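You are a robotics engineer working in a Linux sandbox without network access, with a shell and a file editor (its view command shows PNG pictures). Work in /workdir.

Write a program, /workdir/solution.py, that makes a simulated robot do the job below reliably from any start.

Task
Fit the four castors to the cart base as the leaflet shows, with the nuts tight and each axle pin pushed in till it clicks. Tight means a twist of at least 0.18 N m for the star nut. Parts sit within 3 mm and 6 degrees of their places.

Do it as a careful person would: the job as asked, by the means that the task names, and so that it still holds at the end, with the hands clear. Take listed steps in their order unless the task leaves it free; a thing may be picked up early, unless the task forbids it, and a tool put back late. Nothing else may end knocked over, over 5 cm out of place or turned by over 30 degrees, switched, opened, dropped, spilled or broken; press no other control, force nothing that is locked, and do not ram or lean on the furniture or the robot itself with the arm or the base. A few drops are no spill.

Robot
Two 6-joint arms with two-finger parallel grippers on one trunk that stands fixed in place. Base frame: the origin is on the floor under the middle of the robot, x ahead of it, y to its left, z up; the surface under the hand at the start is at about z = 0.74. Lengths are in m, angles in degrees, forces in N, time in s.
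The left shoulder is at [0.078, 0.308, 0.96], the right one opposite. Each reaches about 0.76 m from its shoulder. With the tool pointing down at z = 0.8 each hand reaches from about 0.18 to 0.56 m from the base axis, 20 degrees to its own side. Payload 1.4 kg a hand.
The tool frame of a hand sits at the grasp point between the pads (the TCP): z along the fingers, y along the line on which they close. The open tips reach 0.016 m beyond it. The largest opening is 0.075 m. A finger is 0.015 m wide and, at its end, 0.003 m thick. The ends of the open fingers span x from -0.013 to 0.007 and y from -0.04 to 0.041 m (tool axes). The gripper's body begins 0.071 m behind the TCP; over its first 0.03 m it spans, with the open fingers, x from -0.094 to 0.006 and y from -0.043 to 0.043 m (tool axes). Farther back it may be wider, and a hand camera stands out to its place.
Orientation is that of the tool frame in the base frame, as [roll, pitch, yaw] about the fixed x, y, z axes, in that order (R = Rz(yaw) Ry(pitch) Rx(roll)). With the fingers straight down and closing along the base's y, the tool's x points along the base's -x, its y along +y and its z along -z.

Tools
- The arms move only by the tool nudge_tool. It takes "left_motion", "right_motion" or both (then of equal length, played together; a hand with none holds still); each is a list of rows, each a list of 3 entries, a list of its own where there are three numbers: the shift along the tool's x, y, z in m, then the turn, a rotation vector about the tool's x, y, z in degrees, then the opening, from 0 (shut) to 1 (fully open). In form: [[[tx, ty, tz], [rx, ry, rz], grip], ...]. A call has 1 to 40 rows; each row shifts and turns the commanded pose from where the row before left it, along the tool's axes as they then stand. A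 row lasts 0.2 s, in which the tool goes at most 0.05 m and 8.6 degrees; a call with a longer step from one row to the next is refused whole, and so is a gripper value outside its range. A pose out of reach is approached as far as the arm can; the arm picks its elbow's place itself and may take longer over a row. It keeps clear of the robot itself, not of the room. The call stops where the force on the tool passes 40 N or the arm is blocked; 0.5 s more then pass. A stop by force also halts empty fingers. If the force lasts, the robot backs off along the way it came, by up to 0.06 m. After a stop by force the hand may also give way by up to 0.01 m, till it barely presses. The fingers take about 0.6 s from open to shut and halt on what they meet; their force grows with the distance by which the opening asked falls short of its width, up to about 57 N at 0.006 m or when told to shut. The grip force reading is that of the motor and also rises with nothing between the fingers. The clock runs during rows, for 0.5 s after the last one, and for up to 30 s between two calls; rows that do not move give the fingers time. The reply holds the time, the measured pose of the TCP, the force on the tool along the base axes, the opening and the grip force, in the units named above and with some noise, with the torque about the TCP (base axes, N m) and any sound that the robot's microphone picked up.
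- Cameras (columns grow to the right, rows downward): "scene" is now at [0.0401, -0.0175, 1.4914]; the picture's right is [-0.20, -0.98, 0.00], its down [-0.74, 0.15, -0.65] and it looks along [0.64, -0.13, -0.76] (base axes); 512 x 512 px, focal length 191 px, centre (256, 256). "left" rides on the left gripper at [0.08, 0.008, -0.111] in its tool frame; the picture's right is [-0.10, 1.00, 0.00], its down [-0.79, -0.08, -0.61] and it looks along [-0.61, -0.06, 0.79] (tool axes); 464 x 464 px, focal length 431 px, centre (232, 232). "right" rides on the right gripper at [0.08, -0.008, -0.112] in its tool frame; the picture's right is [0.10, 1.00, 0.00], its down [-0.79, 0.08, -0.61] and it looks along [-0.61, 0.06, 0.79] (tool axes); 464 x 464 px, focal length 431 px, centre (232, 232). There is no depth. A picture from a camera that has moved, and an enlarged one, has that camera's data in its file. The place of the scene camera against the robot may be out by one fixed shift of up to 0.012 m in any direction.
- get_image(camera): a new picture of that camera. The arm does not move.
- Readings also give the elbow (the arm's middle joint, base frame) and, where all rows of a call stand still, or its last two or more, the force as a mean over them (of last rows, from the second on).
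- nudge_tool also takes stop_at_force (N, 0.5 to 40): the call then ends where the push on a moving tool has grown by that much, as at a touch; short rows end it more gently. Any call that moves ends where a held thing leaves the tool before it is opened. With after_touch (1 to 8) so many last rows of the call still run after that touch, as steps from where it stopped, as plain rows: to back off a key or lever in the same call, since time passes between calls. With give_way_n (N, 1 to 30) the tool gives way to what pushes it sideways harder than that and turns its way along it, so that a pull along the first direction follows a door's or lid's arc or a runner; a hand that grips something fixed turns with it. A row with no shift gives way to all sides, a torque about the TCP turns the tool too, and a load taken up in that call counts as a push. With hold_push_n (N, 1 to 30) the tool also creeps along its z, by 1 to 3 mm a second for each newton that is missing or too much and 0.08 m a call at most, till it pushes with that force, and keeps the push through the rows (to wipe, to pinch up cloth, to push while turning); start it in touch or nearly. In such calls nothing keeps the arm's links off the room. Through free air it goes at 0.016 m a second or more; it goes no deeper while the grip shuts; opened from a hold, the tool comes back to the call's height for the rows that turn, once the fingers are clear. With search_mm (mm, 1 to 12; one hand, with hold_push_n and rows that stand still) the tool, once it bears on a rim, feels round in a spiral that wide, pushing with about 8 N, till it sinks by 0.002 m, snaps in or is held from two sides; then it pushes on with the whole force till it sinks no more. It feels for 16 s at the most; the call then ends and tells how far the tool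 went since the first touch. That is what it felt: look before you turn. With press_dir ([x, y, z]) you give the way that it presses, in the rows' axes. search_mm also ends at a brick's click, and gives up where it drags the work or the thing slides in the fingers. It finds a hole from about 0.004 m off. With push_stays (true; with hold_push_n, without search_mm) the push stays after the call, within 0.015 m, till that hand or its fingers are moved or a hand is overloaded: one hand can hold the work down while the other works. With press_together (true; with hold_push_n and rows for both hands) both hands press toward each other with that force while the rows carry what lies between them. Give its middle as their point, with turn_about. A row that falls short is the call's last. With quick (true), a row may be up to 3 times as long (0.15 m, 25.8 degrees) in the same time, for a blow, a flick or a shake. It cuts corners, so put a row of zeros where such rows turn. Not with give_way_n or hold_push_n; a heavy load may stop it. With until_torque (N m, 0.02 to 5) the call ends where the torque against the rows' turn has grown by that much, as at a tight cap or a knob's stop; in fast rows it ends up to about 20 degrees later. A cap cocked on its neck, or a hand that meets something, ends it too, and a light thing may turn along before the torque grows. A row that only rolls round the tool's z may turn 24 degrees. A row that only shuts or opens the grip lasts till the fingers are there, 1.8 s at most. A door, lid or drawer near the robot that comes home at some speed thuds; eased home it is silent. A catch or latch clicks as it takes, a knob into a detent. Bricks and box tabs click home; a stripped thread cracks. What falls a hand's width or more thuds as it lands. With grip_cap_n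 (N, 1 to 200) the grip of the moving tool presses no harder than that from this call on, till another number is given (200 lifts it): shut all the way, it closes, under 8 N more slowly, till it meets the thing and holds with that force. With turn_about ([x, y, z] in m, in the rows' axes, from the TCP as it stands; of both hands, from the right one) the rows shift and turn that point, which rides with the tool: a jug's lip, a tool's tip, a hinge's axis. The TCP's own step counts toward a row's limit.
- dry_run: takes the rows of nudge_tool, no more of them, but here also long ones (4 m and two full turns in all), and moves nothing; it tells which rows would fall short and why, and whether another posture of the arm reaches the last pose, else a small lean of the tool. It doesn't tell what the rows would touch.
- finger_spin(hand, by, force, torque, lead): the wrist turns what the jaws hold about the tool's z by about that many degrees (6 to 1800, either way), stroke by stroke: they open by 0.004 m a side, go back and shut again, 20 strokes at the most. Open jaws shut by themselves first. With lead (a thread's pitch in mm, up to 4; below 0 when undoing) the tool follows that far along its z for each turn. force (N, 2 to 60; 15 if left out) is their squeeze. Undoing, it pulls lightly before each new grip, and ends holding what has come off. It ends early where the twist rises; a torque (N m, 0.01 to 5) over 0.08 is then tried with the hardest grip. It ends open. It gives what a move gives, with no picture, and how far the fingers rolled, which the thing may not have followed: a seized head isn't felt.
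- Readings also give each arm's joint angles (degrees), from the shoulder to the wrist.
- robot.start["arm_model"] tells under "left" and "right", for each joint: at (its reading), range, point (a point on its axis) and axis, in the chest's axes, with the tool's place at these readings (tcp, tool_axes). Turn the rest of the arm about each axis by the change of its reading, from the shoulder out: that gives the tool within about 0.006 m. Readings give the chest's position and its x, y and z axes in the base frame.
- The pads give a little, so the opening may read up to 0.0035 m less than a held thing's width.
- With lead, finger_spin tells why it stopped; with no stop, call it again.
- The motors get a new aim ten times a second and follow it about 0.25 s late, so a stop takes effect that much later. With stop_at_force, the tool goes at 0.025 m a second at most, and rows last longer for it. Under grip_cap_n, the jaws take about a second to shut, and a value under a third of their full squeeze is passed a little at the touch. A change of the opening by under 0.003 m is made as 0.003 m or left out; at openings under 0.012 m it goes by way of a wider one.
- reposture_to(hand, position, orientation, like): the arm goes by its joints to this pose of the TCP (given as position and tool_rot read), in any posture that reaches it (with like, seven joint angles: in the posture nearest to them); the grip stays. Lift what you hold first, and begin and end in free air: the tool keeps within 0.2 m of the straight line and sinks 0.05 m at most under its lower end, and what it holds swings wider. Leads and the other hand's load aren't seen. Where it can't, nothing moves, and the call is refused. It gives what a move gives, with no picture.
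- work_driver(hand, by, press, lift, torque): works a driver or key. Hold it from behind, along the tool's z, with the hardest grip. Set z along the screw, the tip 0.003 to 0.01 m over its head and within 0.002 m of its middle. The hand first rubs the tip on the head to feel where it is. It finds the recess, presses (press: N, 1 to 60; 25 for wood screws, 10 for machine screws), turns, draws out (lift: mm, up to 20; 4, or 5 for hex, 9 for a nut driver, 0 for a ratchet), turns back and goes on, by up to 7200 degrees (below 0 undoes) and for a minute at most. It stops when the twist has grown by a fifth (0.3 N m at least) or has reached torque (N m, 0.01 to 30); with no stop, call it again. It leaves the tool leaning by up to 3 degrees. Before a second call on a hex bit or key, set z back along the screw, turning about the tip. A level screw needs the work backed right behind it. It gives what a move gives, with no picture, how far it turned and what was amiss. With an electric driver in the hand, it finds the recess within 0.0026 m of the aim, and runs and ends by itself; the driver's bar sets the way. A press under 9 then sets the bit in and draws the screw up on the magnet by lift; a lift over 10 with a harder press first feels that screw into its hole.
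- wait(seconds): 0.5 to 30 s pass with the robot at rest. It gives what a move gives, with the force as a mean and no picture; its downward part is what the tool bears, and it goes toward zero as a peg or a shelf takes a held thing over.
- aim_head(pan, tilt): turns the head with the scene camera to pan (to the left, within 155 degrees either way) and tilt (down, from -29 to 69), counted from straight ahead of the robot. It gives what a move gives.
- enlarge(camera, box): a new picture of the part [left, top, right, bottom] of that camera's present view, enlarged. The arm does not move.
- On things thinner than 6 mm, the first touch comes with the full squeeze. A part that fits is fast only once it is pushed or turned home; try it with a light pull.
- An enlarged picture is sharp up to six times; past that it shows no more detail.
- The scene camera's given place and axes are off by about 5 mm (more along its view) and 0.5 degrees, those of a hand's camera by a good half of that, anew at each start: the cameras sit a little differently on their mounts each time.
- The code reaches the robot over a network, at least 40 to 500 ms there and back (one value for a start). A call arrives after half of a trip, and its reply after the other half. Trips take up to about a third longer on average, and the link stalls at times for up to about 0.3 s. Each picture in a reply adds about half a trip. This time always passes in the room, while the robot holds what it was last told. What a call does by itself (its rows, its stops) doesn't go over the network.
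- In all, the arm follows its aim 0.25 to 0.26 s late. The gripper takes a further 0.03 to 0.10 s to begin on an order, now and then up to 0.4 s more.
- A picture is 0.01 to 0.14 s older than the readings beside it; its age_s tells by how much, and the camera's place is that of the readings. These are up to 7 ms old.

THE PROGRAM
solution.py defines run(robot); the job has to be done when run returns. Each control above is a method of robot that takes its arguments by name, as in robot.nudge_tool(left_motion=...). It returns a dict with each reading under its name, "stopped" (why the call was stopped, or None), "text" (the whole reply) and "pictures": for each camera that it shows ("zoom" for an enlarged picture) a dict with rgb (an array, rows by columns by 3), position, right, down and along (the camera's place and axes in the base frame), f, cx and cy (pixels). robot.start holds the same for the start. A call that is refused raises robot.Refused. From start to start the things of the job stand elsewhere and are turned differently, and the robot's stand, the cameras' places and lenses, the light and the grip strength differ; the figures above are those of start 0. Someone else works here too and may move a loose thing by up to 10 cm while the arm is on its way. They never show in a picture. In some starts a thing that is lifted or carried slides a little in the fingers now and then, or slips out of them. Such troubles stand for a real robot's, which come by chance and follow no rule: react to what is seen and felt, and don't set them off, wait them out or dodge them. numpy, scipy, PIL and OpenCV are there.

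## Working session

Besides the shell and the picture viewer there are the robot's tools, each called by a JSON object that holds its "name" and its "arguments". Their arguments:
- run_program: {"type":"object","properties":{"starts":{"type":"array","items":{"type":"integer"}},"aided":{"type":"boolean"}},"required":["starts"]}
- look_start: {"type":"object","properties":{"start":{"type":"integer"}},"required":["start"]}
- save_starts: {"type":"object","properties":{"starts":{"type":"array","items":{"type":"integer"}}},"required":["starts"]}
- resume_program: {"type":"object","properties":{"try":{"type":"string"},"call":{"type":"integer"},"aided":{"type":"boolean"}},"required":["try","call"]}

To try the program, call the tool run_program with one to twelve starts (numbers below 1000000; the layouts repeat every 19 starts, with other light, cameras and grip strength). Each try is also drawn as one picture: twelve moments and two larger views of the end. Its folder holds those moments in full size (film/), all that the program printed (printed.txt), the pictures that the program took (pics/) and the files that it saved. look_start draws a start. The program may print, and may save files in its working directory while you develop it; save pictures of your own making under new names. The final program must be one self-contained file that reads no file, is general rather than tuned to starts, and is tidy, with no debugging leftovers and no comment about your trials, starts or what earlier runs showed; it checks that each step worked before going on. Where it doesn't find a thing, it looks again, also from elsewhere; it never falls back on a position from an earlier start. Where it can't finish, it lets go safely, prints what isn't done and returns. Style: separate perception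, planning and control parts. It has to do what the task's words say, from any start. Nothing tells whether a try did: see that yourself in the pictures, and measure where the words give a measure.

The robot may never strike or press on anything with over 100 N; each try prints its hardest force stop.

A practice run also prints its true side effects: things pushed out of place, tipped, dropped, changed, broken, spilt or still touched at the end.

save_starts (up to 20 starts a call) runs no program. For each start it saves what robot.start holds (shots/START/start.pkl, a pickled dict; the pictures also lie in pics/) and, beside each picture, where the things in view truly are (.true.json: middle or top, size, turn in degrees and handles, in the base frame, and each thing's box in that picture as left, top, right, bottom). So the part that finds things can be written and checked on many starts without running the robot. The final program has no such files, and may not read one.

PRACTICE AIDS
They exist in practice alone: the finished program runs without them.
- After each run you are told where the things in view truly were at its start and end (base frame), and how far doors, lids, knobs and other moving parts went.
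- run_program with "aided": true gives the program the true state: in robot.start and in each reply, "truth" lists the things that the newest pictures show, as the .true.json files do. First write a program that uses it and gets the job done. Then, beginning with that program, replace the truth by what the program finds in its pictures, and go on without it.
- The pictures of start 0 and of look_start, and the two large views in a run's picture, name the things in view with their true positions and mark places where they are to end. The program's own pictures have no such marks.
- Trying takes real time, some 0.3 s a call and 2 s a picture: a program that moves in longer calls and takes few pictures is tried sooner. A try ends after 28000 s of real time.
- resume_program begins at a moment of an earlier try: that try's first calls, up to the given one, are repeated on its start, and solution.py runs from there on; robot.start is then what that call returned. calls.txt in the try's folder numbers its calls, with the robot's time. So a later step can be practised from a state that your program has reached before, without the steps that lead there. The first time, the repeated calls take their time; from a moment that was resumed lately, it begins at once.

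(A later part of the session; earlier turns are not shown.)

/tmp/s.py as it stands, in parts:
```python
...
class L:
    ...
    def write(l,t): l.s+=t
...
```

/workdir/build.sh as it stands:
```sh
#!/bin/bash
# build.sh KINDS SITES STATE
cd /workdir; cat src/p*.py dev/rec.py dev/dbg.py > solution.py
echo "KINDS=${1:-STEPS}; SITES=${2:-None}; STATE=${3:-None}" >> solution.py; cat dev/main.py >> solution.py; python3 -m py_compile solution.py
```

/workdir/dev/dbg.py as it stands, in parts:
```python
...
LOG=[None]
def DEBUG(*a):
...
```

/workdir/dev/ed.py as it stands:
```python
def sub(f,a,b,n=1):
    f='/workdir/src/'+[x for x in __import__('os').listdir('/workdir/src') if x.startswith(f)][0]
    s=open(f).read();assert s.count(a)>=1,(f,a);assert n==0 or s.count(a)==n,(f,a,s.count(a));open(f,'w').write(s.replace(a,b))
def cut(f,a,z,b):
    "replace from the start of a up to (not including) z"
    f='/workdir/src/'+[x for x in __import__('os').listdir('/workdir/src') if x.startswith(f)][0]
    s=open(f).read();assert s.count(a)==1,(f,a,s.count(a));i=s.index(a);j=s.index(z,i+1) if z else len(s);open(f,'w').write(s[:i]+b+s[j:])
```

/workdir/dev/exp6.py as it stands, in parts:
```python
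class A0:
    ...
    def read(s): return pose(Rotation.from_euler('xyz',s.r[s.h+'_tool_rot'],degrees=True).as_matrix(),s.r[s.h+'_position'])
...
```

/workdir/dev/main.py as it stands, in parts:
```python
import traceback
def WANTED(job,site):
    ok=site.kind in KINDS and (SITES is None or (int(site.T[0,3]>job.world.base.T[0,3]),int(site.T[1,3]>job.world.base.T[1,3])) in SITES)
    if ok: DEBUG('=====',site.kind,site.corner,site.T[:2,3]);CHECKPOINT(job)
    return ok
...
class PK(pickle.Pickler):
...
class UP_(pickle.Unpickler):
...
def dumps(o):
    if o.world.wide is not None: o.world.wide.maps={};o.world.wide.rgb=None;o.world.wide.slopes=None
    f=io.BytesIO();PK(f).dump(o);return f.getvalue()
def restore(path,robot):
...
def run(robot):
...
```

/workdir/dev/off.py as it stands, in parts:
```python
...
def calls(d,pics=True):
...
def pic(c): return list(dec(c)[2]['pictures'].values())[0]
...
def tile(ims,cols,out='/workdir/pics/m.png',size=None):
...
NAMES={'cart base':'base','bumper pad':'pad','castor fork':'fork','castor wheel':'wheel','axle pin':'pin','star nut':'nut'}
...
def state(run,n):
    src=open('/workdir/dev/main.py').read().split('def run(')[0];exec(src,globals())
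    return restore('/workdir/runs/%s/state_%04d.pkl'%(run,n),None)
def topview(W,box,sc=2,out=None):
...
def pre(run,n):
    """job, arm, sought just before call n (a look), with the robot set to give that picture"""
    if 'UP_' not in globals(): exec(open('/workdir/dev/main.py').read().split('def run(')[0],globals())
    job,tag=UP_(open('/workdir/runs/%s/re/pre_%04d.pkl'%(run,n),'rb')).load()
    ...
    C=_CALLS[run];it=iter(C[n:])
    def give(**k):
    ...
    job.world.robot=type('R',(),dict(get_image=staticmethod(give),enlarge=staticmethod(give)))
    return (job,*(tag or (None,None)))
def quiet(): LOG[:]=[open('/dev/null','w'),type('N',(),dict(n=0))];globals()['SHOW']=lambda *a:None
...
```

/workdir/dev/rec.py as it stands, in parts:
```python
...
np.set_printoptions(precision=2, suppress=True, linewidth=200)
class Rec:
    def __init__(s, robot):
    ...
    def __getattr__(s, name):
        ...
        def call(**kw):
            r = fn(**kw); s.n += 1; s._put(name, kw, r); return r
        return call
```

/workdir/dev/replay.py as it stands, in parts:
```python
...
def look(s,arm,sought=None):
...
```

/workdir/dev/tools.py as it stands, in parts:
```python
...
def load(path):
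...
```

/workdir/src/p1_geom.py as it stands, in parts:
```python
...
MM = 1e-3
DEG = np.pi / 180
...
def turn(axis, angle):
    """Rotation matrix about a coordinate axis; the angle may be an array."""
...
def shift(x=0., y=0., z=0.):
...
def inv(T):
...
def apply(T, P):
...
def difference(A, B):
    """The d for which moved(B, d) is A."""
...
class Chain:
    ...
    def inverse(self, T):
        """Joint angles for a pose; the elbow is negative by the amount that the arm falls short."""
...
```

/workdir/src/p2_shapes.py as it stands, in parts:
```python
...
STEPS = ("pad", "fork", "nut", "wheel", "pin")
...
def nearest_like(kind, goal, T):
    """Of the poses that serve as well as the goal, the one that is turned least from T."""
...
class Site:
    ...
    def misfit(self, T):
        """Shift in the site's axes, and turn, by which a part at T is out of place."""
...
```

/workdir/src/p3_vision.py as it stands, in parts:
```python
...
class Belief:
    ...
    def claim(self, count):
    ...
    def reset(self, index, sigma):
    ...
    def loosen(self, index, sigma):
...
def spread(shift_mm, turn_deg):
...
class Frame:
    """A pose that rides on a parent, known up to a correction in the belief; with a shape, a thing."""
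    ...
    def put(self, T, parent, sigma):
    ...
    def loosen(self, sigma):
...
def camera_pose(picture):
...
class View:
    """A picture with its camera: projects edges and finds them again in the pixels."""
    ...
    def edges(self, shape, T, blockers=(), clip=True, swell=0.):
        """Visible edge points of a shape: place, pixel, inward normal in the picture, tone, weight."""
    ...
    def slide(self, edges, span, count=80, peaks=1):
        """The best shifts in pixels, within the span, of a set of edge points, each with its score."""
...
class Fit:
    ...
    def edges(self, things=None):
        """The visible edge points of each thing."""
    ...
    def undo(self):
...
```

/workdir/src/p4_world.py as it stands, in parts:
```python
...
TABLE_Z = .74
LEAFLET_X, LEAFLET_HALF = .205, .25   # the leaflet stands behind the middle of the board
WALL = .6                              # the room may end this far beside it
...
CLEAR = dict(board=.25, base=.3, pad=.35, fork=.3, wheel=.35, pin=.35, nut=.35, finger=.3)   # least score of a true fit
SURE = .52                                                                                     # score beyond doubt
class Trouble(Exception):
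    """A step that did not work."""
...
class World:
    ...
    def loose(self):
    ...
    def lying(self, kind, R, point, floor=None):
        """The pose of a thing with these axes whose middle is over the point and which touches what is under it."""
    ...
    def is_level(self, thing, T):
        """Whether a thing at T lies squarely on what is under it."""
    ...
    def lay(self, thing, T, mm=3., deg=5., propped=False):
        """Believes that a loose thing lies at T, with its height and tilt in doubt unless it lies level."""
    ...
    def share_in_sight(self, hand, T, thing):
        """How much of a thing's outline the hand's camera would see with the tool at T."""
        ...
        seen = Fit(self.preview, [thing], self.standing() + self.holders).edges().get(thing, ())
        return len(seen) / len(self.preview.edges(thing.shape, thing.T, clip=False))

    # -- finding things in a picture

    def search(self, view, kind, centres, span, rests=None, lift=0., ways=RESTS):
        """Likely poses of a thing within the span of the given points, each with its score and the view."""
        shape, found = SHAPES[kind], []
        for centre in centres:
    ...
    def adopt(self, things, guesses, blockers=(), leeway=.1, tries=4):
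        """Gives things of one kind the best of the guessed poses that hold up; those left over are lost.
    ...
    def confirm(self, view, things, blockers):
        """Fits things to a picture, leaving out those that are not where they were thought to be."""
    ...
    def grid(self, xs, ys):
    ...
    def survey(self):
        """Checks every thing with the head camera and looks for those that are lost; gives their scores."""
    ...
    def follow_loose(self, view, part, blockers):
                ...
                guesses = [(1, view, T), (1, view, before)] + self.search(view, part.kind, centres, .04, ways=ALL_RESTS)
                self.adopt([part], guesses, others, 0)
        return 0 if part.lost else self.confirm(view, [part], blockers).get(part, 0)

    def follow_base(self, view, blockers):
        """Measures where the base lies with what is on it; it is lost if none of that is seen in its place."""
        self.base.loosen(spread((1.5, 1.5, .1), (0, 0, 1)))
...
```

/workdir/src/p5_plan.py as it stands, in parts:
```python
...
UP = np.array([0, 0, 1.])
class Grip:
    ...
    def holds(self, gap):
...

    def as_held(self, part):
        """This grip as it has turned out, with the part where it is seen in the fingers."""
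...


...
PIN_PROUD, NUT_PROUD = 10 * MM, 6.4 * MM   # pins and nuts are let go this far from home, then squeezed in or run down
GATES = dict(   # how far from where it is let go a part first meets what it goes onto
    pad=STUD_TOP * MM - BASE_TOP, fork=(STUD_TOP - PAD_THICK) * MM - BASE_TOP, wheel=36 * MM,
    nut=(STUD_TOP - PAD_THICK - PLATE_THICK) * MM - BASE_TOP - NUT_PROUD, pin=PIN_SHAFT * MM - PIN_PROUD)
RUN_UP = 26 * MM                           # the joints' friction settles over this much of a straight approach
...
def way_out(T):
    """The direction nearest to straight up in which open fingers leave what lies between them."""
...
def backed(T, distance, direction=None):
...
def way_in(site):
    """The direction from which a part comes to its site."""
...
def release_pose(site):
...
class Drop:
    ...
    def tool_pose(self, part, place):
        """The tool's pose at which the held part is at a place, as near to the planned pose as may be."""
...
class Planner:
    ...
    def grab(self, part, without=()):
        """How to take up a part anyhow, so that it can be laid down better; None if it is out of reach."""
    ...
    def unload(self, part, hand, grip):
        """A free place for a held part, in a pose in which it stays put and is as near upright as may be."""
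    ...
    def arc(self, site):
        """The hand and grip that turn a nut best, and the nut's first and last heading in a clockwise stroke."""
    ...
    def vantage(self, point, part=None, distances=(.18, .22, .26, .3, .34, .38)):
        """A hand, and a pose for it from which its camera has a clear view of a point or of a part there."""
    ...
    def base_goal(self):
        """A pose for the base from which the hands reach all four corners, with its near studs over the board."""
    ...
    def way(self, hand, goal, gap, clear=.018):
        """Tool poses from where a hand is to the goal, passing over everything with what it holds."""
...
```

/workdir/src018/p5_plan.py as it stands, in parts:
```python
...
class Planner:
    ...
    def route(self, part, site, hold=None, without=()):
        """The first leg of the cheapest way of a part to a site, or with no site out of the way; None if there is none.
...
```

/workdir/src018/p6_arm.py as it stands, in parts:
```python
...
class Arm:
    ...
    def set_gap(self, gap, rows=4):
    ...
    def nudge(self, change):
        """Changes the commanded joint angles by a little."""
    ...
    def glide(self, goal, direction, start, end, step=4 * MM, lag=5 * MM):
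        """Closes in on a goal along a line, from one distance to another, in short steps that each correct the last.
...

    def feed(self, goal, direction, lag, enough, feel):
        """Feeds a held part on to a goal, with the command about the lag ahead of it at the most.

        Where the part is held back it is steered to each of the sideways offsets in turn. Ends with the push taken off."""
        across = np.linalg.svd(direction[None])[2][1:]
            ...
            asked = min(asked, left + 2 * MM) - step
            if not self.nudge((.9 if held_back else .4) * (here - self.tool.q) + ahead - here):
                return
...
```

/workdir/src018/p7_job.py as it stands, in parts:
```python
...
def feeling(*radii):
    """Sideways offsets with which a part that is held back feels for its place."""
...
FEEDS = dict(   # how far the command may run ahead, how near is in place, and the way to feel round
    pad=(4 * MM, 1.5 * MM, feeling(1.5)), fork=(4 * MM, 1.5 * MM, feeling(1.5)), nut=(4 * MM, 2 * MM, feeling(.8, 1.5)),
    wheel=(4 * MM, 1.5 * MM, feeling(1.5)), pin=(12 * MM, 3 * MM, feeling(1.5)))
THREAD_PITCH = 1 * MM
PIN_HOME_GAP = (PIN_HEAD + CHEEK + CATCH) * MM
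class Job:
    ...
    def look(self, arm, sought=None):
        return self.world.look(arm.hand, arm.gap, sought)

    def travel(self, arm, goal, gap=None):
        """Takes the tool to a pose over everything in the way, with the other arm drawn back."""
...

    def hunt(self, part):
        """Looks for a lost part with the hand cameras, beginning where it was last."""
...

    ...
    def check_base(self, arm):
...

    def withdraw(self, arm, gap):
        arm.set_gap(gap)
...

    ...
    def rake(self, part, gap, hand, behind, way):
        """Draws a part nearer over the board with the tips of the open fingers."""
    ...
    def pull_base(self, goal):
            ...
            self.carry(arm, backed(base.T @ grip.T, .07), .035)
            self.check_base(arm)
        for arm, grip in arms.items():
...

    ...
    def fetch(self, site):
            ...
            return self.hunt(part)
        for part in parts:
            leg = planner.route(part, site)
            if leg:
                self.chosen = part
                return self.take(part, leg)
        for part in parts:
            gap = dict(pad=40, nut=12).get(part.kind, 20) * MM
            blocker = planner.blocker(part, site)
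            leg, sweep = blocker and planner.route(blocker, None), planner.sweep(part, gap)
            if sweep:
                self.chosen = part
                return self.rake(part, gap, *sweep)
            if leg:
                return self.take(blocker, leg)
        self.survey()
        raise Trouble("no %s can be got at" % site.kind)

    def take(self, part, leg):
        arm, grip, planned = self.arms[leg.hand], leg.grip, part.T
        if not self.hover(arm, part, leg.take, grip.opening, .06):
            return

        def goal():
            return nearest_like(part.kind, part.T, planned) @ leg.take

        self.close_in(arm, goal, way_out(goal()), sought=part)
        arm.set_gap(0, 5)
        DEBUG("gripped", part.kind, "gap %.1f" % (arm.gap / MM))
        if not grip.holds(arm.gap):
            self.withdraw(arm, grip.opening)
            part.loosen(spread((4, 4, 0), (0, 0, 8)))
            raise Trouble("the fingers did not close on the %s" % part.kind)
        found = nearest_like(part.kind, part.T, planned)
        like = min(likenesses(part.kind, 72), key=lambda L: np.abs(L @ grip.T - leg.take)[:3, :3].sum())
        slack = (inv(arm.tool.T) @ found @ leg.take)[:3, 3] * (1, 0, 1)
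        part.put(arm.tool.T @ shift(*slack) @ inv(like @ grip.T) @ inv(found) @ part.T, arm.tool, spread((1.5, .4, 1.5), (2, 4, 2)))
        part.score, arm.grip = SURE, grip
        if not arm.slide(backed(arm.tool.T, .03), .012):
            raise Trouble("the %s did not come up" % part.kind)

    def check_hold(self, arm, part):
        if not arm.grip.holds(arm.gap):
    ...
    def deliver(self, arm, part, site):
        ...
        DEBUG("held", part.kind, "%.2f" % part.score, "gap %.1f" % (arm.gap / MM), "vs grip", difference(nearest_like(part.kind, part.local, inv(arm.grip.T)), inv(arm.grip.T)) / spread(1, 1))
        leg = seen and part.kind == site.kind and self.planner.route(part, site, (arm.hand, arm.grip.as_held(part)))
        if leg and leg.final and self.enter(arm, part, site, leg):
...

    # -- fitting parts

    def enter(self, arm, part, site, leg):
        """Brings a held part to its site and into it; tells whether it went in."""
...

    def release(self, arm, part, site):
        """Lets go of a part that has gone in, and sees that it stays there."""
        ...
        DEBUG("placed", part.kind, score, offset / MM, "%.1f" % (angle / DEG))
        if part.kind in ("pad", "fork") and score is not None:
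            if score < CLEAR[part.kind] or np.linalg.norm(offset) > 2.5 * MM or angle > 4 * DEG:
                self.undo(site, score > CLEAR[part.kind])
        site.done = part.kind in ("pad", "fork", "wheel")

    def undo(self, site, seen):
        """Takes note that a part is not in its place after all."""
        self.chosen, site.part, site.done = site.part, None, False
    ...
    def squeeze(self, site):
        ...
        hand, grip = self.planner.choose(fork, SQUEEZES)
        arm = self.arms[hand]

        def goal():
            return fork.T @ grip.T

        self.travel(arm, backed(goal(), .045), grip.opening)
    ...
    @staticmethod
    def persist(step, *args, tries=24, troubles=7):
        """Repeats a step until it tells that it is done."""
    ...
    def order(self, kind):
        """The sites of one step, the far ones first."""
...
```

```bash
cd /workdir && cat > /tmp/e.py <<'EOF'
exec(open('/workdir/dev/ed.py').read())
# --- world
sub('p4','''        return len(seen) / len(self.preview.edges(thing.shape, thing.T, clip=False))
''','''        return len(seen) / len(self.preview.edges(thing.shape, thing.T, clip=False))

    def sees(self, hand, T, thing):
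        """Whether the hand's camera would see enough of a thing, and from high enough, to measure it."""
        ray = (T @ self.cameras[hand].local)[:3, 3] - thing.middle
        return ray[2] > .35 * np.linalg.norm(ray) and self.share_in_sight(hand, T, thing) > .55
''')
sub('p4','''                self.adopt([part], guesses, others, 0)
        return 0 if part.lost else self.confirm(view, [part], blockers).get(part, 0)
''','''                self.adopt([part], guesses, others, 0)
                self.mirages += [(part.kind, part.middle)] * part.lost
        part.sighted = not part.lost
        return 0 if part.lost else self.confirm(view, [part], blockers).get(part, 0)
''')
# --- plan
sub('p5','''    def as_held(self, part):''','''    def closed(self, gap):
        """This grip once the fingers have halted at the gap."""
        grip = copy(self)
        grip.gaps = max(gap - 4.5 * MM, gap / 2), np.inf
        return grip

    def as_held(self, part):''')
# --- arm
sub('p6','''    def feed(self, goal, direction, lag, enough, feel):
        """Feeds a held part on to a goal, with the command about the lag ahead of it at the most.

        Where the part is held back it is steered to each of the sideways offsets in turn. Ends with the push taken off."""''',
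'''    def feed(self, goal, direction, lag, enough, feel=()):
        """Feeds a held part on to a goal, with the command about the lag ahead of it at the most.

        Where the part is held back it is steered to each of the sideways offsets in turn; with none it is not steered
        at all. Ends with the push taken off."""''')
sub('p6','''            if not self.nudge((.9 if held_back else .4) * (here - self.tool.q) + ahead - here):''',
'''            if not self.nudge(bool(feel) * (.9 if held_back else .4) * (here - self.tool.q) + ahead - here):''')
# --- job
sub('p7','''pin=(12 * MM, 3 * MM, feeling(1.5)))
''','''pin=(13 * MM, 2 * MM, []))
PIN_AIMS = np.array([0, -1.2, 1.2, 0, -2.4, 2.4]) * MM   # a pin is not steered, but offered at these heights in turn
''')
sub('p7','''        return self.world.look(arm.hand, arm.gap, sought)
''','''        hidden = sought in self.world.loose() and not self.world.sees(arm.hand, arm.tool.T, sought)
        return self.world.look(arm.hand, arm.gap, None if hidden else sought)

    def watch(self, arm, thing):
        """Looks at a thing that has to be there for the work to go on."""
        self.look(arm, thing)
        if thing and thing.lost:
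            raise Trouble("the %s is no longer where it was" % thing.kind)
''')
cut('p7','    def hunt(self, part):','    def withdraw(','''    def visit(self, point, part=None):
        """Takes a hand camera to where it sees a place well; gives the arm."""
        hand, goal = self.planner.vantage(point, part)
        self.travel(self.arms[hand], goal, .07)
        return self.arms[hand]

    def sight(self, part):
        self.watch(self.visit(part.middle, part), part)
        part.sighted = True

    def hunt(self, part):
        """Looks for a lost part with the hand cameras, beginning where it was last."""
        last = part.middle if part.parent else self.world.board.middle
        places = sorted(self.world.grid((-.12, .13), np.arange(-.5, .51, .2)), key=lambda p: np.linalg.norm(p - last))
        for point in [last] + places:
            if self.look(self.visit(point), part)[part]:
                return
        raise Trouble("a %s is nowhere to be seen" % part.kind)

    def close_in(self, arm, goal, direction, end=0., sought=None):
        """Runs up along a line to a distance from a goal, which is measured anew on the way."""
        if not arm.slide(backed(goal(), end + RUN_UP, direction), .015):
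            raise Trouble("the hand was stopped as it came near")
        arm.glide(goal(), direction, end + RUN_UP, end + RUN_UP / 2)
        self.watch(arm, sought)
        return arm.glide(goal(), direction, end + RUN_UP / 2, end)

    def hover(self, arm, part, local, gap, height):
        """Brings open fingers over a place on a loose part; tells whether they are there and the part is where it was."""
        before = part.T
        over = backed(before @ local, height)
        if not part.sighted and not self.world.sees(arm.hand, over, part):
            return self.sight(part)
        self.travel(arm, over, gap)
        self.watch(arm, part)
        change = difference(nearest_like(part.kind, part.T, before), before)
        DEBUG("hover change", change / spread(1, 1))
        return np.linalg.norm(change[:3]) < .01 and np.linalg.norm(change[3:]) < 8 * DEG

''')
sub('p7','self.check_base(arm)','self.watch(arm, self.world.base)',0)
cut('p7','        for part in parts:\n            leg = planner.route(part, site)','    def check_hold(','''        for part in parts:
            pick = planner.pick(part, site)
            if pick:
                self.chosen = part
                return self.take(part, pick)
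        for part in parts:
            self.chosen, gap = part, dict(pad=40, nut=12).get(part.kind, 20) * MM
            if not part.sighted:
                return self.sight(part)
            pick = planner.grab(part)
            if pick:
                return self.take(part, pick)
            sweep = planner.sweep(part, gap)
            if sweep:
                return self.rake(part, gap, *sweep)
            blocker = planner.blocker(part)
            if blocker:
                return self.take(*blocker)
        self.survey()
        raise Trouble("no %s can be got at" % site.kind)

    def take(self, part, pick):
        arm, grip, planned = self.arms[pick.hand], pick.grip, part.T
        if not self.hover(arm, part, pick.before, grip.opening, .055):
            return

        def found():
            return nearest_like(part.kind, part.T, planned)

        short = self.close_in(arm, lambda: found() @ pick.before, way_out(found() @ pick.before), sought=part)
        if short < 6 * MM:
            arm.set_gap(0, 5)
        DEBUG("gripped", part.kind, "gap %.1f short %.1f" % (arm.gap / MM, short / MM))
        tool, gripped = arm.tool.T, grip.holds(arm.gap)
        slack = (inv(tool) @ found() @ pick.before)[:3, 3] * (1, 0, 1)
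        arm.grip = grip.closed(arm.gap)
        if not (gripped and arm.slide(backed(tool, .03), .012) and arm.tool.T[2, 3] > tool[2, 3] + .01):
            self.withdraw(arm, grip.opening)
            self.planner.failures[part, grip.key] += 1
            part.loosen(spread((4, 4, 0), (0, 0, 8)))
            part.sighted = False
            raise Trouble("the fingers did not get hold of the %s" % part.kind)
        part.put(arm.tool.T @ shift(*slack) @ inv(pick.after) @ inv(found()) @ part.T, arm.tool, spread((1.2, .4, 1.2), (2, 4, 2)))
        part.score = SURE

''')
cut('p7','        leg = seen and part.kind == site.kind','    # -- fitting parts','''        drop = seen and part.kind == site.kind and self.planner.drop(part, site, arm.hand, arm.grip, True)
        if drop and drop.final:
            if self.enter(arm, part, site, drop):
                return self.release(arm, part, site)
            drop = self.planner.drop(part, site, arm.hand, arm.grip, False)
        self.put_down(arm, part, drop or self.planner.unload(part, arm.hand, arm.grip))

    def put_down(self, arm, part, drop):
        world = self.world
        place = inv(world.board.T) @ drop.goal

        def goal():
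            return drop.tool_pose(part, world.board.T @ place)

        self.travel(arm, backed(goal(), RUN_UP + 5 * MM, UP))
        self.check_hold(arm, part)
        self.look(arm)
        arm.glide(goal(), UP, RUN_UP, 2 * MM)
        arm.feed(goal(), UP, 3 * MM, .03)
        self.check_hold(arm, part)
        T = part.T
        arm.set_gap(arm.grip.opening)
        world.lay(part, world.lying(part.kind, nearest_like(part.kind, drop.goal, T)[:3, :3], apply(T, part.shape.centre)))
        arm.slide(backed(arm.tool.T, .045))
        self.look(arm, part)

''')
cut('p7','    def enter(self, arm, part, site, leg):','    def release(','''    def enter(self, arm, part, site, drop):
        """Brings a held part to its site and into it; tells whether it went in."""
        gate, direction, (lag, enough, feel) = GATES[part.kind] + 2 * MM, way_in(site), FEEDS[part.kind]
        aim, planned = 0, part.local

        def goal():
            return backed(drop.tool_pose(part, release_pose(site)), aim, UP)

        self.travel(arm, backed(backed(goal(), gate + RUN_UP, direction), 15 * MM, UP))
        for aim in PIN_AIMS if part.kind == "pin" else (0, 0, 0):
            self.check_hold(arm, part)
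            self.watch(arm, self.world.base)
            if np.linalg.norm(difference(nearest_like(part.kind, part.local, planned), planned)[3:]) > 12 * DEG:
                break
            self.close_in(arm, goal, direction, gate)
            self.check_hold(arm, part)
            self.look(arm)
            DEBUG("gate", part.kind, "aim %.1f" % (aim / MM), site.misfit(part.T)[0] / MM, "%.1f" % (site.misfit(part.T)[1] / DEG), TRUE(part, site))
            for _ in range(2 if feel else 1):
                arm.feed(goal(), direction, lag, enough, feel)
                self.check_hold(arm, part)
                self.look(arm)
                left = (part.T[:3, 3] - release_pose(site)[:3, 3]) @ direction
                DEBUG("entered", part.kind, "left %.1f" % (left / MM), site.misfit(part.T)[0] / MM, "%.1f" % (site.misfit(part.T)[1] / DEG), TRUE(part, site))
                if left < (enough if feel else 5 * MM):
                    return True
            arm.slide(backed(goal(), gate + RUN_UP + 8 * MM, direction), .012)
        self.check_hold(arm, part)
        return False

''')
sub('p7','''        if part.kind in ("pad", "fork") and score is not None:
            if score < CLEAR[part.kind] or np.linalg.norm(offset) > 2.5 * MM or angle > 4 * DEG:
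                self.undo(site, score > CLEAR[part.kind])
        site.done = part.kind in ("pad", "fork", "wheel")
''','''        site.done = part.kind in ("pad", "fork", "wheel")
        if site.done and score is not None and (score < CLEAR[part.kind] or np.linalg.norm(offset) > 2.8 * MM or angle > 4 * DEG):
            self.undo(site, score > CLEAR[part.kind])
''')
sub('p7','''        arm = self.arms[hand]

        def goal():
            return fork.T @ grip.T
''','''        arm, proud = self.arms[hand], np.clip(-site.misfit(pin.T)[0][0], 0, PIN_PROUD + 6 * MM)

        def goal():
            return fork.T @ shift(y=(proud - PIN_PROUD) / 2) @ grip.T
''')
sub('p7','def persist(step, *args, tries=24, troubles=7):','def persist(step, *args, tries=36, troubles=9):')
EOF
python3 /tmp/e.py
cat >> dev/dbg.py <<'EOF'

TRUTH={}
TNAMES=dict(base='cart base',pad='bumper pad',fork='castor fork',wheel='castor wheel',pin='axle pin',nut='star nut')
def TRUE(part,site):
    "true middle of the part from the true middle of what carries its site, less the believed one (base axes, mm)"
    tr=TRUTH.get('t')
    if not tr: return ''
    def err(t):
        c=[x for x in tr if x['name']==TNAMES[t.kind]]
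        if not c: return np.full(3,np.nan)
        e=[np.array(x['centre'])-t.middle for x in c];return min(e,key=np.linalg.norm)
    return 'true-belief %s'%np.round((err(part)-err(site.parent))/MM,1)
EOF
python3 - <<'EOF'
s=open('/workdir/dev/rec.py').read()
s=s.replace("r = fn(**kw); s.n += 1;","if s.n > CAP[0] or time.time() - s.t0 > CAP[1]: raise SystemError('cap')\n            r = fn(**kw); s.n += 1; TRUTH['t'] = r.get('truth') or TRUTH.get('t');")
s=s.replace("class Rec:","CAP=[2100,6000]\nclass Rec:")
open('/workdir/dev/rec.py','w').write(s)
s=open('/workdir/dev/main.py').read()
s=s.replace("    f=io.BytesIO();PK(f)","    o.world.preview.rgb=None\n    f=io.BytesIO();PK(f)")
open('/workdir/dev/main.py','w').write(s)
EOF
cat dev/replay.py; grep -n "swell\|\.cache" src/*.py | head; ./build.sh && echo ok; python3 -c "
import json;d=json.load(open('/workdir/shots/0/pics/000_scene.true.json'));print(str(d)[:900])" 2>&1 | head -5; ls shots/0 shots/0/pics
```

```text
"""replay.py RUN [LAST]: repeats a run offline with its own code; dumps the job before each look/survey"""
import sys,os,pickle,cv2,time,cProfile,pstats,numpy as np
run_=sys.argv[1];last=int(sys.argv[2]) if len(sys.argv)>2 else 10**9
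d='/workdir/runs/'+run_;os.makedirs(d+'/re',exist_ok=True);os.chdir(d+'/re')
exec(compile(open(d+'/solution.py').read(),'sol','exec'))
class Done(BaseException): pass
class R:
    Refused=Exception
    def __init__(s): s.f=open(d+'/calls.pkl','rb');s.n=-1;s.start=s.next('start')
    def next(s,name):
        try: c=pickle.load(s.f)
        except Exception: raise Done()
        s.n+=1
        if c[0]!=name or s.n>last: print('end at',s.n,c[0],name);raise Done()
        for v in (c[2].get('pictures') or {}).values(): v['rgb']=cv2.imdecode(np.frombuffer(v['rgb'],np.uint8),1)
        return c[2]
    def __getattr__(s,name): return lambda **k: s.next(name)
Rec._put=lambda *a:None
SHOW=lambda *a:None
def dump(job,tag):
    r=job.world.robot;job.world.robot=None
    for a in job.arms.values(): a.robot=None
    f=io.BytesIO();w=job.world.wide
    if w is not None: w.maps={};w.rgb=None;w.slopes=None
    PK(f).dump((job,tag));open('pre_%04d.pkl'%(r.n+1),'wb').write(f.getvalue());job.world.robot=r
    for a in job.arms.values(): a.robot=r
look0=Job.look
def look(s,arm,sought=None):
    dump(s,(arm,sought));return look0(s,arm,sought)
Job.look=look
sv0=Job.survey
def sv(s):
    for a in s.arms.values(): s.park(a)
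    dump(s,None);return sv0(s)
Job.survey=sv
p=cProfile.Profile();t=time.process_time()
try: p.runcall(run,R())
except Done: pass
print('cpu %.0f'%(time.process_time()-t));pstats.Stats(p,stream=open('prof.txt','w')).sort_stats('cumtime').print_stats(60)
src/p3_vision.py:32:        self.belief, self.index, self.swell = belief, belief.claim(6), belief.claim(1)
src/p3_vision.py:34:        self.parent, self.anchor, self.cache = None, np.eye(4), (None, None)
src/p3_vision.py:41:        self.belief.reset(self.swell, self.SWELL.get(self.kind, 0))
src/p3_vision.py:51:        if self.cache[0] != key:
src/p3_vision.py:52:            self.cache = key, moved(self.anchor, change)
src/p3_vision.py:53:        return self.cache[1]
src/p3_vision.py:81:        self.seen_at, self.cache = self.q, (None, None)
src/p3_vision.py:90:        if self.cache[0] != q.tobytes():
src/p3_vision.py:91:            self.cache = q.tobytes(), self.chain.forward(q)
src/p3_vision.py:92:        return self.cache[1]
ok
{'time_s': 0.0, 'things': [{'name': 'cart base', 'centre': [0.545, -0.08, 0.773], 'size': [0.304, 0.204, 0.049], 'yaw': -90.0, 'tilt': 0, 'foot_top_z': [0.749, 0.798], 'box': [212, 250, 285, 299]}, {'name': 'bumper pad', 'centre': [0.37, 0.287, 0.753], 'size': [0.104, 0.05, 0.008], 'yaw': 104.0, 'tilt': 0, 'foot_top_z': [0.749, 0.757], 'box': [144, 314, 175, 338]}, {'name': 'castor fork', 'centre': [0.392, 0.16, 0.771], 'size': [0.104, 0.044, 0.036], 'yaw': -90.0, 'tilt': 90, 'foot_top_z': [0.749, 0.793], 'box': [180, 307, 207, 321]}, {'name': 'castor wheel', 'centre': [0.392, -0.301, 0.776], 'size': [0.054, 0.054, 0.02], 'yaw': -90.0, 'tilt': 90, 'foot_top_z': [0.748, 0.804], 'box': [298, 286, 312, 297]}, {'name': 'bumper pad', 'centre': [0.474, 0.298, 0.753], 'size': [0.104, 0.05, 0.008], 'yaw':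 -90.0, 'tilt': 0, 'foot_top_z': [0.749, 0.757], 'box': [146, 294, 174, 310]}, {'name': 'cas
shots/0:
pics
start.pkl

shots/0/pics:
000_left.json
000_left.png
000_left.true.json
000_right.json
000_right.png
000_right.true.json
000_scene.json
000_scene.png
000_scene.true.json
```

```bash
cd /workdir && cat >> dev/off.py <<'EOF'
def upgrade(job):
    W=job.world
    if hasattr(W,'preview'): return job
    fr=[W.board,W.base,W.head]+W.parts+W.holders+list(W.cameras.values())+[f for v in W.fingers.values() for f in v]
    for f in fr:
        if f is None: continue
        f.swell=W.belief.claim(1);f.cache=(None,None);f.sighted=False;W.belief.reset(f.swell,Frame.SWELL.get(f.kind,0))
    W.preview=View(dict(f=431.,cx=232.,cy=232.,rgb=np.zeros((464,464,3),np.uint8)),Frame(W.belief),near=True)
    job.planner.failures=Counter();W.mirages=getattr(W,'mirages',[])
    for a in job.arms.values():
        if a.grip is not None: a.grip.gaps=(a.grip.width-4.5e-3,1);a.grip.key=0
    return job
def surv(d):
    if 'UP_' not in globals(): exec(open('/workdir/dev/main.py').read().split('def run(')[0],globals())
    return upgrade(UP_(open('/workdir/surv/%s.pkl'%d,'rb')).load())
EOF
sed -i "s/    return (job,\*(tag or (None,None)))/    return (upgrade(job),*(tag or (None,None)))/; s/    return restore('\/workdir\/runs\/%s\/state_%04d.pkl'%(run,n),None)/    return upgrade(restore('\/workdir\/runs\/%s\/state_%04d.pkl'%(run,n),None))/" dev/off.py
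cat > dev/plantest.py <<'EOF'
exec(open('/workdir/dev/off.py').read())
class L:
    s=''
    def write(l,t): l.s+=t
    def flush(l): pass
LOG[:]=[L(),type('N',(),dict(n=0))]
def last(): return LOG[0].s.strip().split('\n')[-1]
for d in sys.argv[1:]:
    J=surv(d);W=J.world;P=J.planner
    out=['%s: lost %d'%(d,sum(p.lost for p in W.parts))]
    W.lay(W.base,P.base_goal())
    for k in STEPS:
        parts=sorted([p for p in W.parts if p.kind==k and not p.lost],key=lambda p:p.T[0,3]);out.append('|'+k)
        for site,p in zip(J.order(k),parts):
            t=time.time();pick=P.pick(p,site)
            if pick:
                w=last().split();out.append('%s%d%s:%s'%(pick.hand[0],pick.grip.tilt,'' if w[-1]=='0' else '+',w[w.index('total')+1]))
                if not W.sees(pick.hand,backed(p.T@pick.before,.055),p): out[-1]+='(blind,v%d)'%W.sees(*P.vantage(p.middle,p),p)
            else:
                pick=P.grab(p);s=last().split(']')[1]
                if pick:
                    T=p.T;p.put(W.tools[pick.hand].T@inv(pick.after),W.tools[pick.hand],0);dr=P.drop(p,site,pick.hand,pick.grip,True)
                    s+=' -> '+('final' if dr and dr.final else 'stop' if dr else P.unload(p,pick.hand,pick.grip) and last());W.lay(p,T)
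                    out.append('[%.2f %.2f t%.0f grab %s v%d]'%(*p.T[:2,3],np.arccos(p.T[2,2])/DEG,s,W.sees(*P.vantage(p.middle,p),p)))
                else:
                    sw=P.sweep(p,.04 if k=='pad' else .012);b=None if sw else P.blocker(p)
                    out.append('[%.2f %.2f t%.0f sweep %s blocker %s]'%(*p.T[:2,3],np.arccos(p.T[2,2])/DEG,sw and '%.0f/%.0f'%(np.arccos(-sw[1][2,2])/DEG,np.linalg.norm(sw[2])/MM),b and b[0].kind))
            if time.time()-t>5: out.append('(%.0fs)'%(time.time()-t))
            p.put(site.T,site.parent,0);site.part=p
            if k=='nut': h,g,a,b=P.arc(site);out[-1]+='/%s%d,%d'%(h[0],g.tilt,(a-b)/DEG+.5)
    print(re.sub(' +',' ',' '.join(out)),flush=True)
EOF
sed -i '1a import re' dev/plantest.py
(python3 dev/plantest.py 0 2 9 13 16 29 > /tmp/a.txt 2>&1 &) ; python3 dev/plantest.py 1 7 12 14 18 42 > /tmp/b.txt 2>&1; sleep 15; cat /tmp/a.txt /tmp/b.txt
```

```text
0: lost 0 |pad l10+:6.1 l20:1.1 l30:1.5 [0.64 0.30 t0 sweep 40/154 blocker None] |fork r30:4.7 l15:2.5 l10+:7.3 l15:5.1 |nut r0:0.0/r15,180 r0:0.4/r15,140 r25:1.2/r15,180 [0.70 -0.33 t41 sweep None blocker wheel]/l15,180 |wheel r15:0.0 r15:0.9 r15:0.0 r25:1.0 |pin r10+:6.6 r20:0.9 r10+:6.2 r30:1.6
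2: lost 0 |pad l20:0.9 l10:0.1 l10:0.4 l30:1.5 |fork l30:2.9(blind,v1) l0:0.0 l15:1.7 l0:2.7 |nut r-15:1.6/l15,150 r35:3.6/l15,180 r0:0.0/r15,180 r50+:8.4/l15,180 |wheel r15:0.0 l35:1.0 r15:0.1 r25:1.3 |pin r10+:7.2 r30:1.6 r10+:6.1 r30:1.2
9: lost 0 |pad l10+:6.1 l10:0.2 l10:0.4 [0.68 0.34 t0 grab grab pad [0.68 0.34 0.75 -> [0] unload 2.1 [0.52 0.33 0.76] [7.38] v1] |fork l0+:6.0 l0:0.4 l15:2.9 l15:5.0 |nut r0:0.5/r15,180 r35:2.2/l15,160 r0:0.0/r15,180 [0.69 -0.38 t52 grab grab nut [ 0.7 -0.38 0.75 -> [0] unload 2.2 [ 0.41 -0.07 0.78] [ 50.9 2.1 129.1 39.1] v1]/r15,180 |wheel r15:0.0 r25:0.7 r15:0.0 r25:1.0 |pin r10+:7.1 r20:1.2 r10+:6.1 r30:1.6
13: lost 0 |pad l10+:6.1 l10:0.2 l10:0.5 [0.68 0.37 t0 grab grab pad [0.68 0.37 0.75 -> [0] unload 1.8 [0.52 0.33 0.75] [6.17] v1] |fork l0+:6.0 l0:0.4 l15:3.1 l15:5.0 |nut r25:3.9/r15,180 r25:1.1/l15,160 r15:1.1/r15,180 r50+:8.4/l15,180 |wheel r15:0.0 r25:0.7 r15:0.0 r25:1.0 |pin r10+:6.6 r30:0.9 r10+:6.2 r30:1.1
16: lost 0 |pad l30:2.2 l10:0.1 l10:0.4 [0.67 0.41 t0 sweep 52/154 blocker None] |fork l0+:6.4 l0:0.1 l15:1.9 l15:5.0 |nut r0:0.2/r15,160 r35:1.7/l15,180 r35:1.6/r15,180 r35:1.4/l15,180 |wheel r15:0.0 r25:1.1 r15:0.0 r35:1.1 |pin r10+:6.7 r30:1.1 r10+:6.1 r30:1.1
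29: lost 0 |pad l20:1.1 l10:0.1 l0:0.6 l40+:7.8 |fork l30:3.1(blind,v1) l0:0.0 l15:1.9 l0:3.3 |nut r25:1.0/l22,130 r0+:6.5/l15,180 r0:0.0/r15,180 r50:8.4/l15,180 |wheel r15:0.1 l35:1.0 r15:0.1 r35:1.6 |pin r10+:7.5 r30:1.6 r10+:6.1 r30:1.2
1: lost 0 |pad l10+:6.1 l20:1.0 l30:1.4 [0.63 0.30 t0 sweep 37/154 blocker None] |fork r30:3.4 l15:2.2 l10+:6.8 l15:4.9 |nut r0:0.0/r15,180 r0:0.1/r15,180 r0:0.0/r15,180 r25:1.8/l15,180 |wheel r15:0.3 r15:2.6 r15:0.0 r25:0.7 |pin r10+:6.4 r30:0.9 r10+:6.1 r30:1.0
7: lost 0 |pad l30:2.2 l10:0.1 l10:0.4 [0.64 0.40 t0 sweep 43/154 blocker None] |fork l0+:6.5 l0:0.0 l15:1.9 l0:4.4 |nut r0:0.2/r15,160 r35:1.4/l15,180 r0:0.0/r15,180 r35:1.4/l15,180 |wheel r15:0.0 r25:1.2 r15:0.0 r35:1.1 |pin r10+:6.7 r30:1.1 r10+:6.2 r30:1.1
12: lost 0 |pad l10+:6.1 l10:0.1 l10:0.3 [0.64 0.35 t1 sweep 40/154 blocker None] |fork l0+:6.2 l0:0.4 l15:2.7 l15:5.0 |nut r-15:2.1/r15,180 r25:1.3/l15,160 r0:0.0/r15,180 r35:2.6/r15,180 |wheel r15:0.0 r25:0.8 r15:0.0 r35:1.0 |pin r10+:6.7 r30:1.0 r10+:6.2 r30:1.1
14: lost 0 |pad l10+:6.1 l10:0.2 l10:0.5 l30:1.5 |fork l0+:6.0 l0:0.4 l15:3.1 l15:5.0 |nut r0:0.0/r15,180 r25:1.1/l15,160 r35:1.8/r15,180 r35:1.6/r15,180 |wheel r15:0.0 r25:0.7 r15:0.0 r35:1.1 |pin r10+:7.1 r30:0.9 r30+:9.2 r30:1.2
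18: lost 0 |pad l30:2.0 l10:0.1 l10:0.3 [0.67 0.42 t0 sweep 52/154 blocker None] |fork l0+:6.4 l0:0.1 l15:1.9 l0:4.6 |nut [0.34 -0.32 t53 grab grab nut [ 0.33 -0.32 0.75 -> final v1]/r15,160 r35:1.4/l15,180 r0:0.0/r15,180 r50+:9.0/l15,180 |wheel r15:0.0 r25:1.1 r15:0.0 r35:1.1 |pin r10+:6.7 r20:1.5 r10+:6.1 r30:1.6
42: lost 0 |pad l10+:6.1 l10:0.2 l10:0.5 l30:2.5 |fork l0+:6.1 l0:0.4 l15:3.1 l15:5.0 |nut r0:0.0/r15,180 r25:1.1/l15,160 r-15:1.1/r15,180 [0.74 -0.31 t0 sweep None blocker None]/r15,180 |wheel r15:0.0 r25:0.7 r15:0.0 r35:1.1 |pin r10+:7.1 r30:0.9 r10+:6.2 r30:1.1
```

```bash
cd /workdir && cat > /tmp/t.py <<'EOF'
exec(open('/workdir/dev/off.py').read())
quiet()
for d in (42,2,13,18,0,29,9):
    J=surv(d);W=J.world
    n=max([p for p in W.parts if p.kind=='nut'],key=lambda p:p.T[0,3])
    print(d,'board',W.board.T[:2,3]*1e3,'nut in board',apply(inv(W.board.T),n.middle)*1e3,'r',np.linalg.norm((n.middle-W.tools['right'].chain.root)[:2]), 'root',W.tools['right'].chain.root)
for s in range(19):
    for t in json.load(open('shots/%d/pics/000_scene.true.json'%s))['things']:
        if t['name'] not in NAMES: print(s,t['name'],t['centre'],t['size'],t['yaw'],t['tilt'])
    if s>1:break
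ims=[pic(calls('008_start%d'%d,False)[7])['rgb'] for d in (42,2)]
tile([np.clip(i*1.3,0,255).astype(np.uint8) for i in ims],2)
EOF
python3 /tmp/t.py
```

```text
42 board [514.64 -31.63] nut in board [ 228.94 -272.88   -0.99] r 0.682928269512424 root [ 0.06 -0.3   0.96]
2 board [506.77  67.77] nut in board [ 229.28 -316.14   -0.98] r 0.6798607262827807 root [ 0.06 -0.3   0.96]
13 board [514.46 -31.44] nut in board [ 222.09 -329.84   -0.95] r 0.6779599046918644 root [ 0.06 -0.3   0.96]
18 board [515.58  18.93] nut in board [ 227.46 -306.66   -0.98] r 0.6826436389524405 root [ 0.06 -0.3   0.96]
0 board [514.78 -81.76] nut in board [ 188.43 -246.54    0.86] r 0.6418147937557682 root [ 0.06 -0.3   0.96]
29 board [514.64  68.54] nut in board [ 188.61 -395.15   -1.74] r 0.6424410840376149 root [ 0.06 -0.3   0.96]
9 board [514.16 -29.81] nut in board [ 187.29 -349.42    2.52] r 0.6427465695496372 root [ 0.06 -0.3   0.96]
```

View /workdir/pics/m.png

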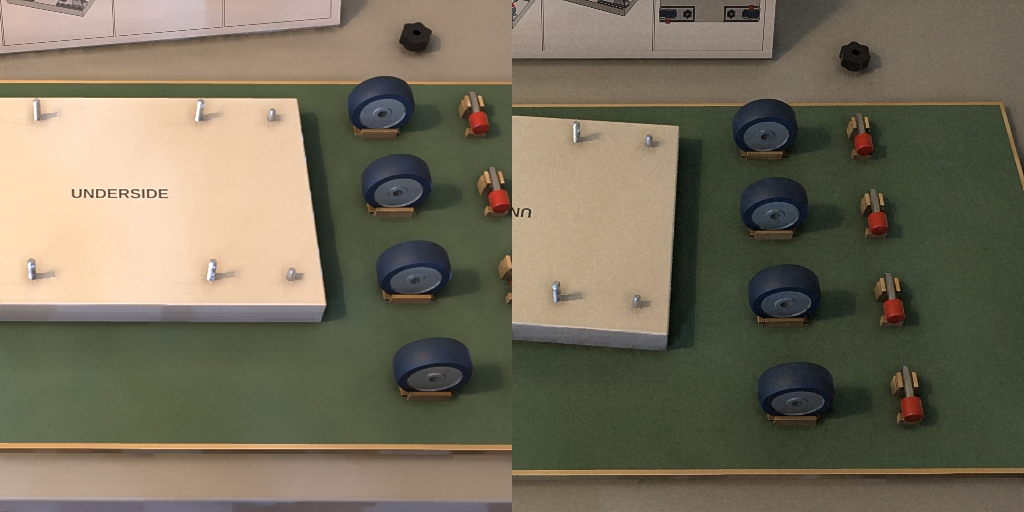

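```bash
cd /workdir && cat > /tmp/t.py <<'EOF'
exec(open('/workdir/dev/off.py').read())
rows=[]
for s in range(19):
    st=pickle.load(open('shots/%d/start.pkl'%s,'rb'));p=st['pictures']['scene'];T=camera_pose(p)
    th=json.load(open('shots/%d/pics/000_scene.true.json'%s))['things']
    yc=np.median([t['centre'][1] for t in th if t['name']=='castor fork'])-.24
    ys=yc+np.linspace(.45,-.45,900);xs=np.linspace(.79,.69,44)
    P=np.stack([*np.meshgrid(xs,ys,indexing='ij'),np.full((44,900),.74)],-1)
    Y=apply(inv(T),P.reshape(-1,3));uv=(p['f']*Y[:,:2]/Y[:,2:]+[p['cx'],p['cy']]-.5).reshape(44,900,2).astype(np.float32)
    im=cv2.remap(p['rgb'],uv[...,0],uv[...,1],cv2.INTER_CUBIC);im=np.clip(im*(150/im.mean()),0,255).astype(np.uint8)
    for y in (200,250,650,700): im[:,y]=(255,0,0) if y in(200,700) else (0,0,255)
    cv2.putText(im,str(s),(2,20),0,.5,(255,0,0));im[-1]=0;rows.append(im)
Image.fromarray(np.vstack(rows)).save('pics/m.png')
EOF
python3 /tmp/t.py
```

```text
(no output)
```

View /workdir/pics/m.png

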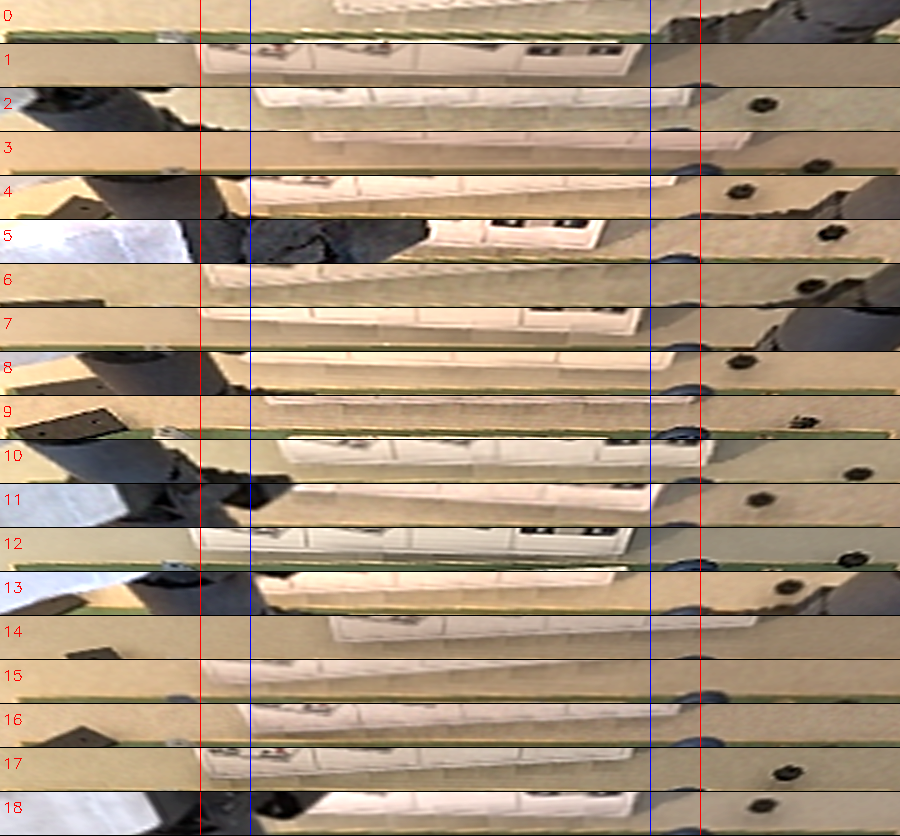

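```bash
cd /workdir && cat > /tmp/e.py <<'EOF'
exec(open('/workdir/dev/ed.py').read())
sub('p4','LEAFLET_X, LEAFLET_HALF = .205, .25','LEAFLET_X, LEAFLET_HALF = .205, .22')
cut('p7','            pick = planner.grab(part)\n            if pick:\n                return self.take(part, pick)\n            sweep','            if sweep:','''            sweep = planner.sweep(part, gap)
            pick = None if sweep and part.kind == "pad" and world.is_level(part, part.T) else planner.grab(part)
            if pick:
                return self.take(part, pick)
''')
s=open('/workdir/dev/main.py').read()
s=s.replace("    if ok: DEBUG('=====',","    if ok and FAR:\n        c=[p for p in job.world.loose() if p.kind==site.kind]\n        TARGET[:]=[max(c,key=lambda p:p.T[0,3])] if c and site.kind in FAR else []\n        if TARGET: job.chosen=TARGET[0]\n    if ok: DEBUG('=====',")
s=s.replace("def WANTED","TARGET=[];FAR=globals().get('FAR')\nif FAR:\n    pick0=Planner.pick\n    Planner.pick=lambda s,part,site: pick0(s,part,site) if not TARGET or part is TARGET[0] else None\ndef WANTED")
open('/workdir/dev/main.py','w').write(s)
EOF
python3 /tmp/e.py; sed -i 's/STATE=${3:-None}"/STATE=${3:-None}; FAR=${4:-None}"/' build.sh; python3 dev/plantest.py 42 0; ./build.sh STEPS "[(1,0),(0,1)]" None "('nut',)"; cat > /tmp/t.py <<'EOF'
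exec(open('/workdir/dev/off.py').read())
for d in (2,13,18,42):
    J=surv(d);W=J.world;P=J.planner;W.lay(W.base,P.base_goal())
    n=max([p for p in W.parts if p.kind=='nut'],key=lambda p:p.T[0,3]);site=J.order('nut')[0]
    k=P.pick(n,site) or P.grab(n);T=n.T@k.before;c=W.tools[k.hand].chain
    print(d,c.inverse(T)/DEG,c.inverse(backed(T,.055))/DEG,(T@W.cameras[k.hand].local)[:3,3],W.sees(k.hand,backed(T,.055),n))
    h,V=P.vantage(n.middle,n);print('  vantage',h,V[:3,3],np.arccos(-V[2,2])/DEG,W.sees(h,V,n),np.linalg.norm((V@W.cameras[h].local)[:3,3]-n.middle))
EOF
python3 /tmp/t.py
```

```text
42: lost 0 |pad l10+:6.1 l10:0.2 l10:0.5 l30:2.5 |fork l0+:6.1 l0:0.4 l15:3.1 l15:5.0 |nut r0:0.0/r15,180 r25:1.1/l15,160 r-15:1.1/r15,180 r50+:10.0/r15,180 |wheel r15:0.0 r25:0.7 r15:0.0 r35:1.1 |pin r10+:7.1 r30:0.9 r10+:6.2 r30:1.1
0: lost 0 |pad l10+:6.1 l20:1.1 l30:1.5 [0.64 0.30 t0 sweep 40/154 blocker None] |fork r30:4.7 l15:2.5 l10+:7.3 l15:5.1 |nut r0:0.0/r15,180 r0:0.4/r15,140 r25:1.2/r15,180 [0.70 -0.33 t41 grab grab nut [ 0.7 -0.33 0.75 -> [0] unload 2.1 [ 0.41 -0.1 0.78] [ 53.8 1.11 126.2 36.21] v1]/l15,180 |wheel r15:0.0 r15:0.9 r15:0.0 r25:1.0 |pin r10+:6.6 r20:0.9 r10+:6.2 r30:1.6
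pick nut [ 0.74 -0.25  0.75] (1, -1) start 1.4 total 8.4 right grip 7 50 0
2 [ 4.19 76.27 31.18 22.53 -1.35 -1.13] [ 4.19 70.6  29.82 29.55 -1.35 -1.13] [ 0.6  -0.27  0.77] True
  vantage right [ 0.61 -0.26  0.86] 27.999999999999993 True 0.305941170815567
pick nut [ 0.74 -0.36  0.75] (1, -1) start 1.4 total 8.4 right grip 7 50 0
13 [-6.81 76.13 31.33 22.95 -7.59 -6.42] [-6.81 70.48 29.93 30.   -7.59 -6.42] [ 0.59 -0.38  0.77] True
  vantage right [ 0.61 -0.36  0.87] 27.999999999999993 True 0.3059411708155671
pick nut [ 0.74 -0.29  0.75] (1, -1) start 1.7 total 8.7 right grip 7 50 0
18 [-0.75 78.36 26.83 25.32 -8.68 -7.36] [-0.75 72.87 25.25 32.39 -8.68 -7.36] [ 0.6  -0.32  0.77] True
  vantage right [ 0.62 -0.3   0.86] 27.999999999999993 True 0.3059411708155671
pick nut [ 0.74 -0.31  0.75] (1, -1) start 3.0 total 10.0 right grip 7 50 0
42 [-1.17 76.88 30.36 22.25 -0.23 10.18] [-1.93 70.85 29.88 28.77 -0.82  9.7 ] [ 0.6  -0.3   0.77] True
  vantage right [ 0.62 -0.31  0.86] 27.999999999999993 True 0.3059411708155671
```

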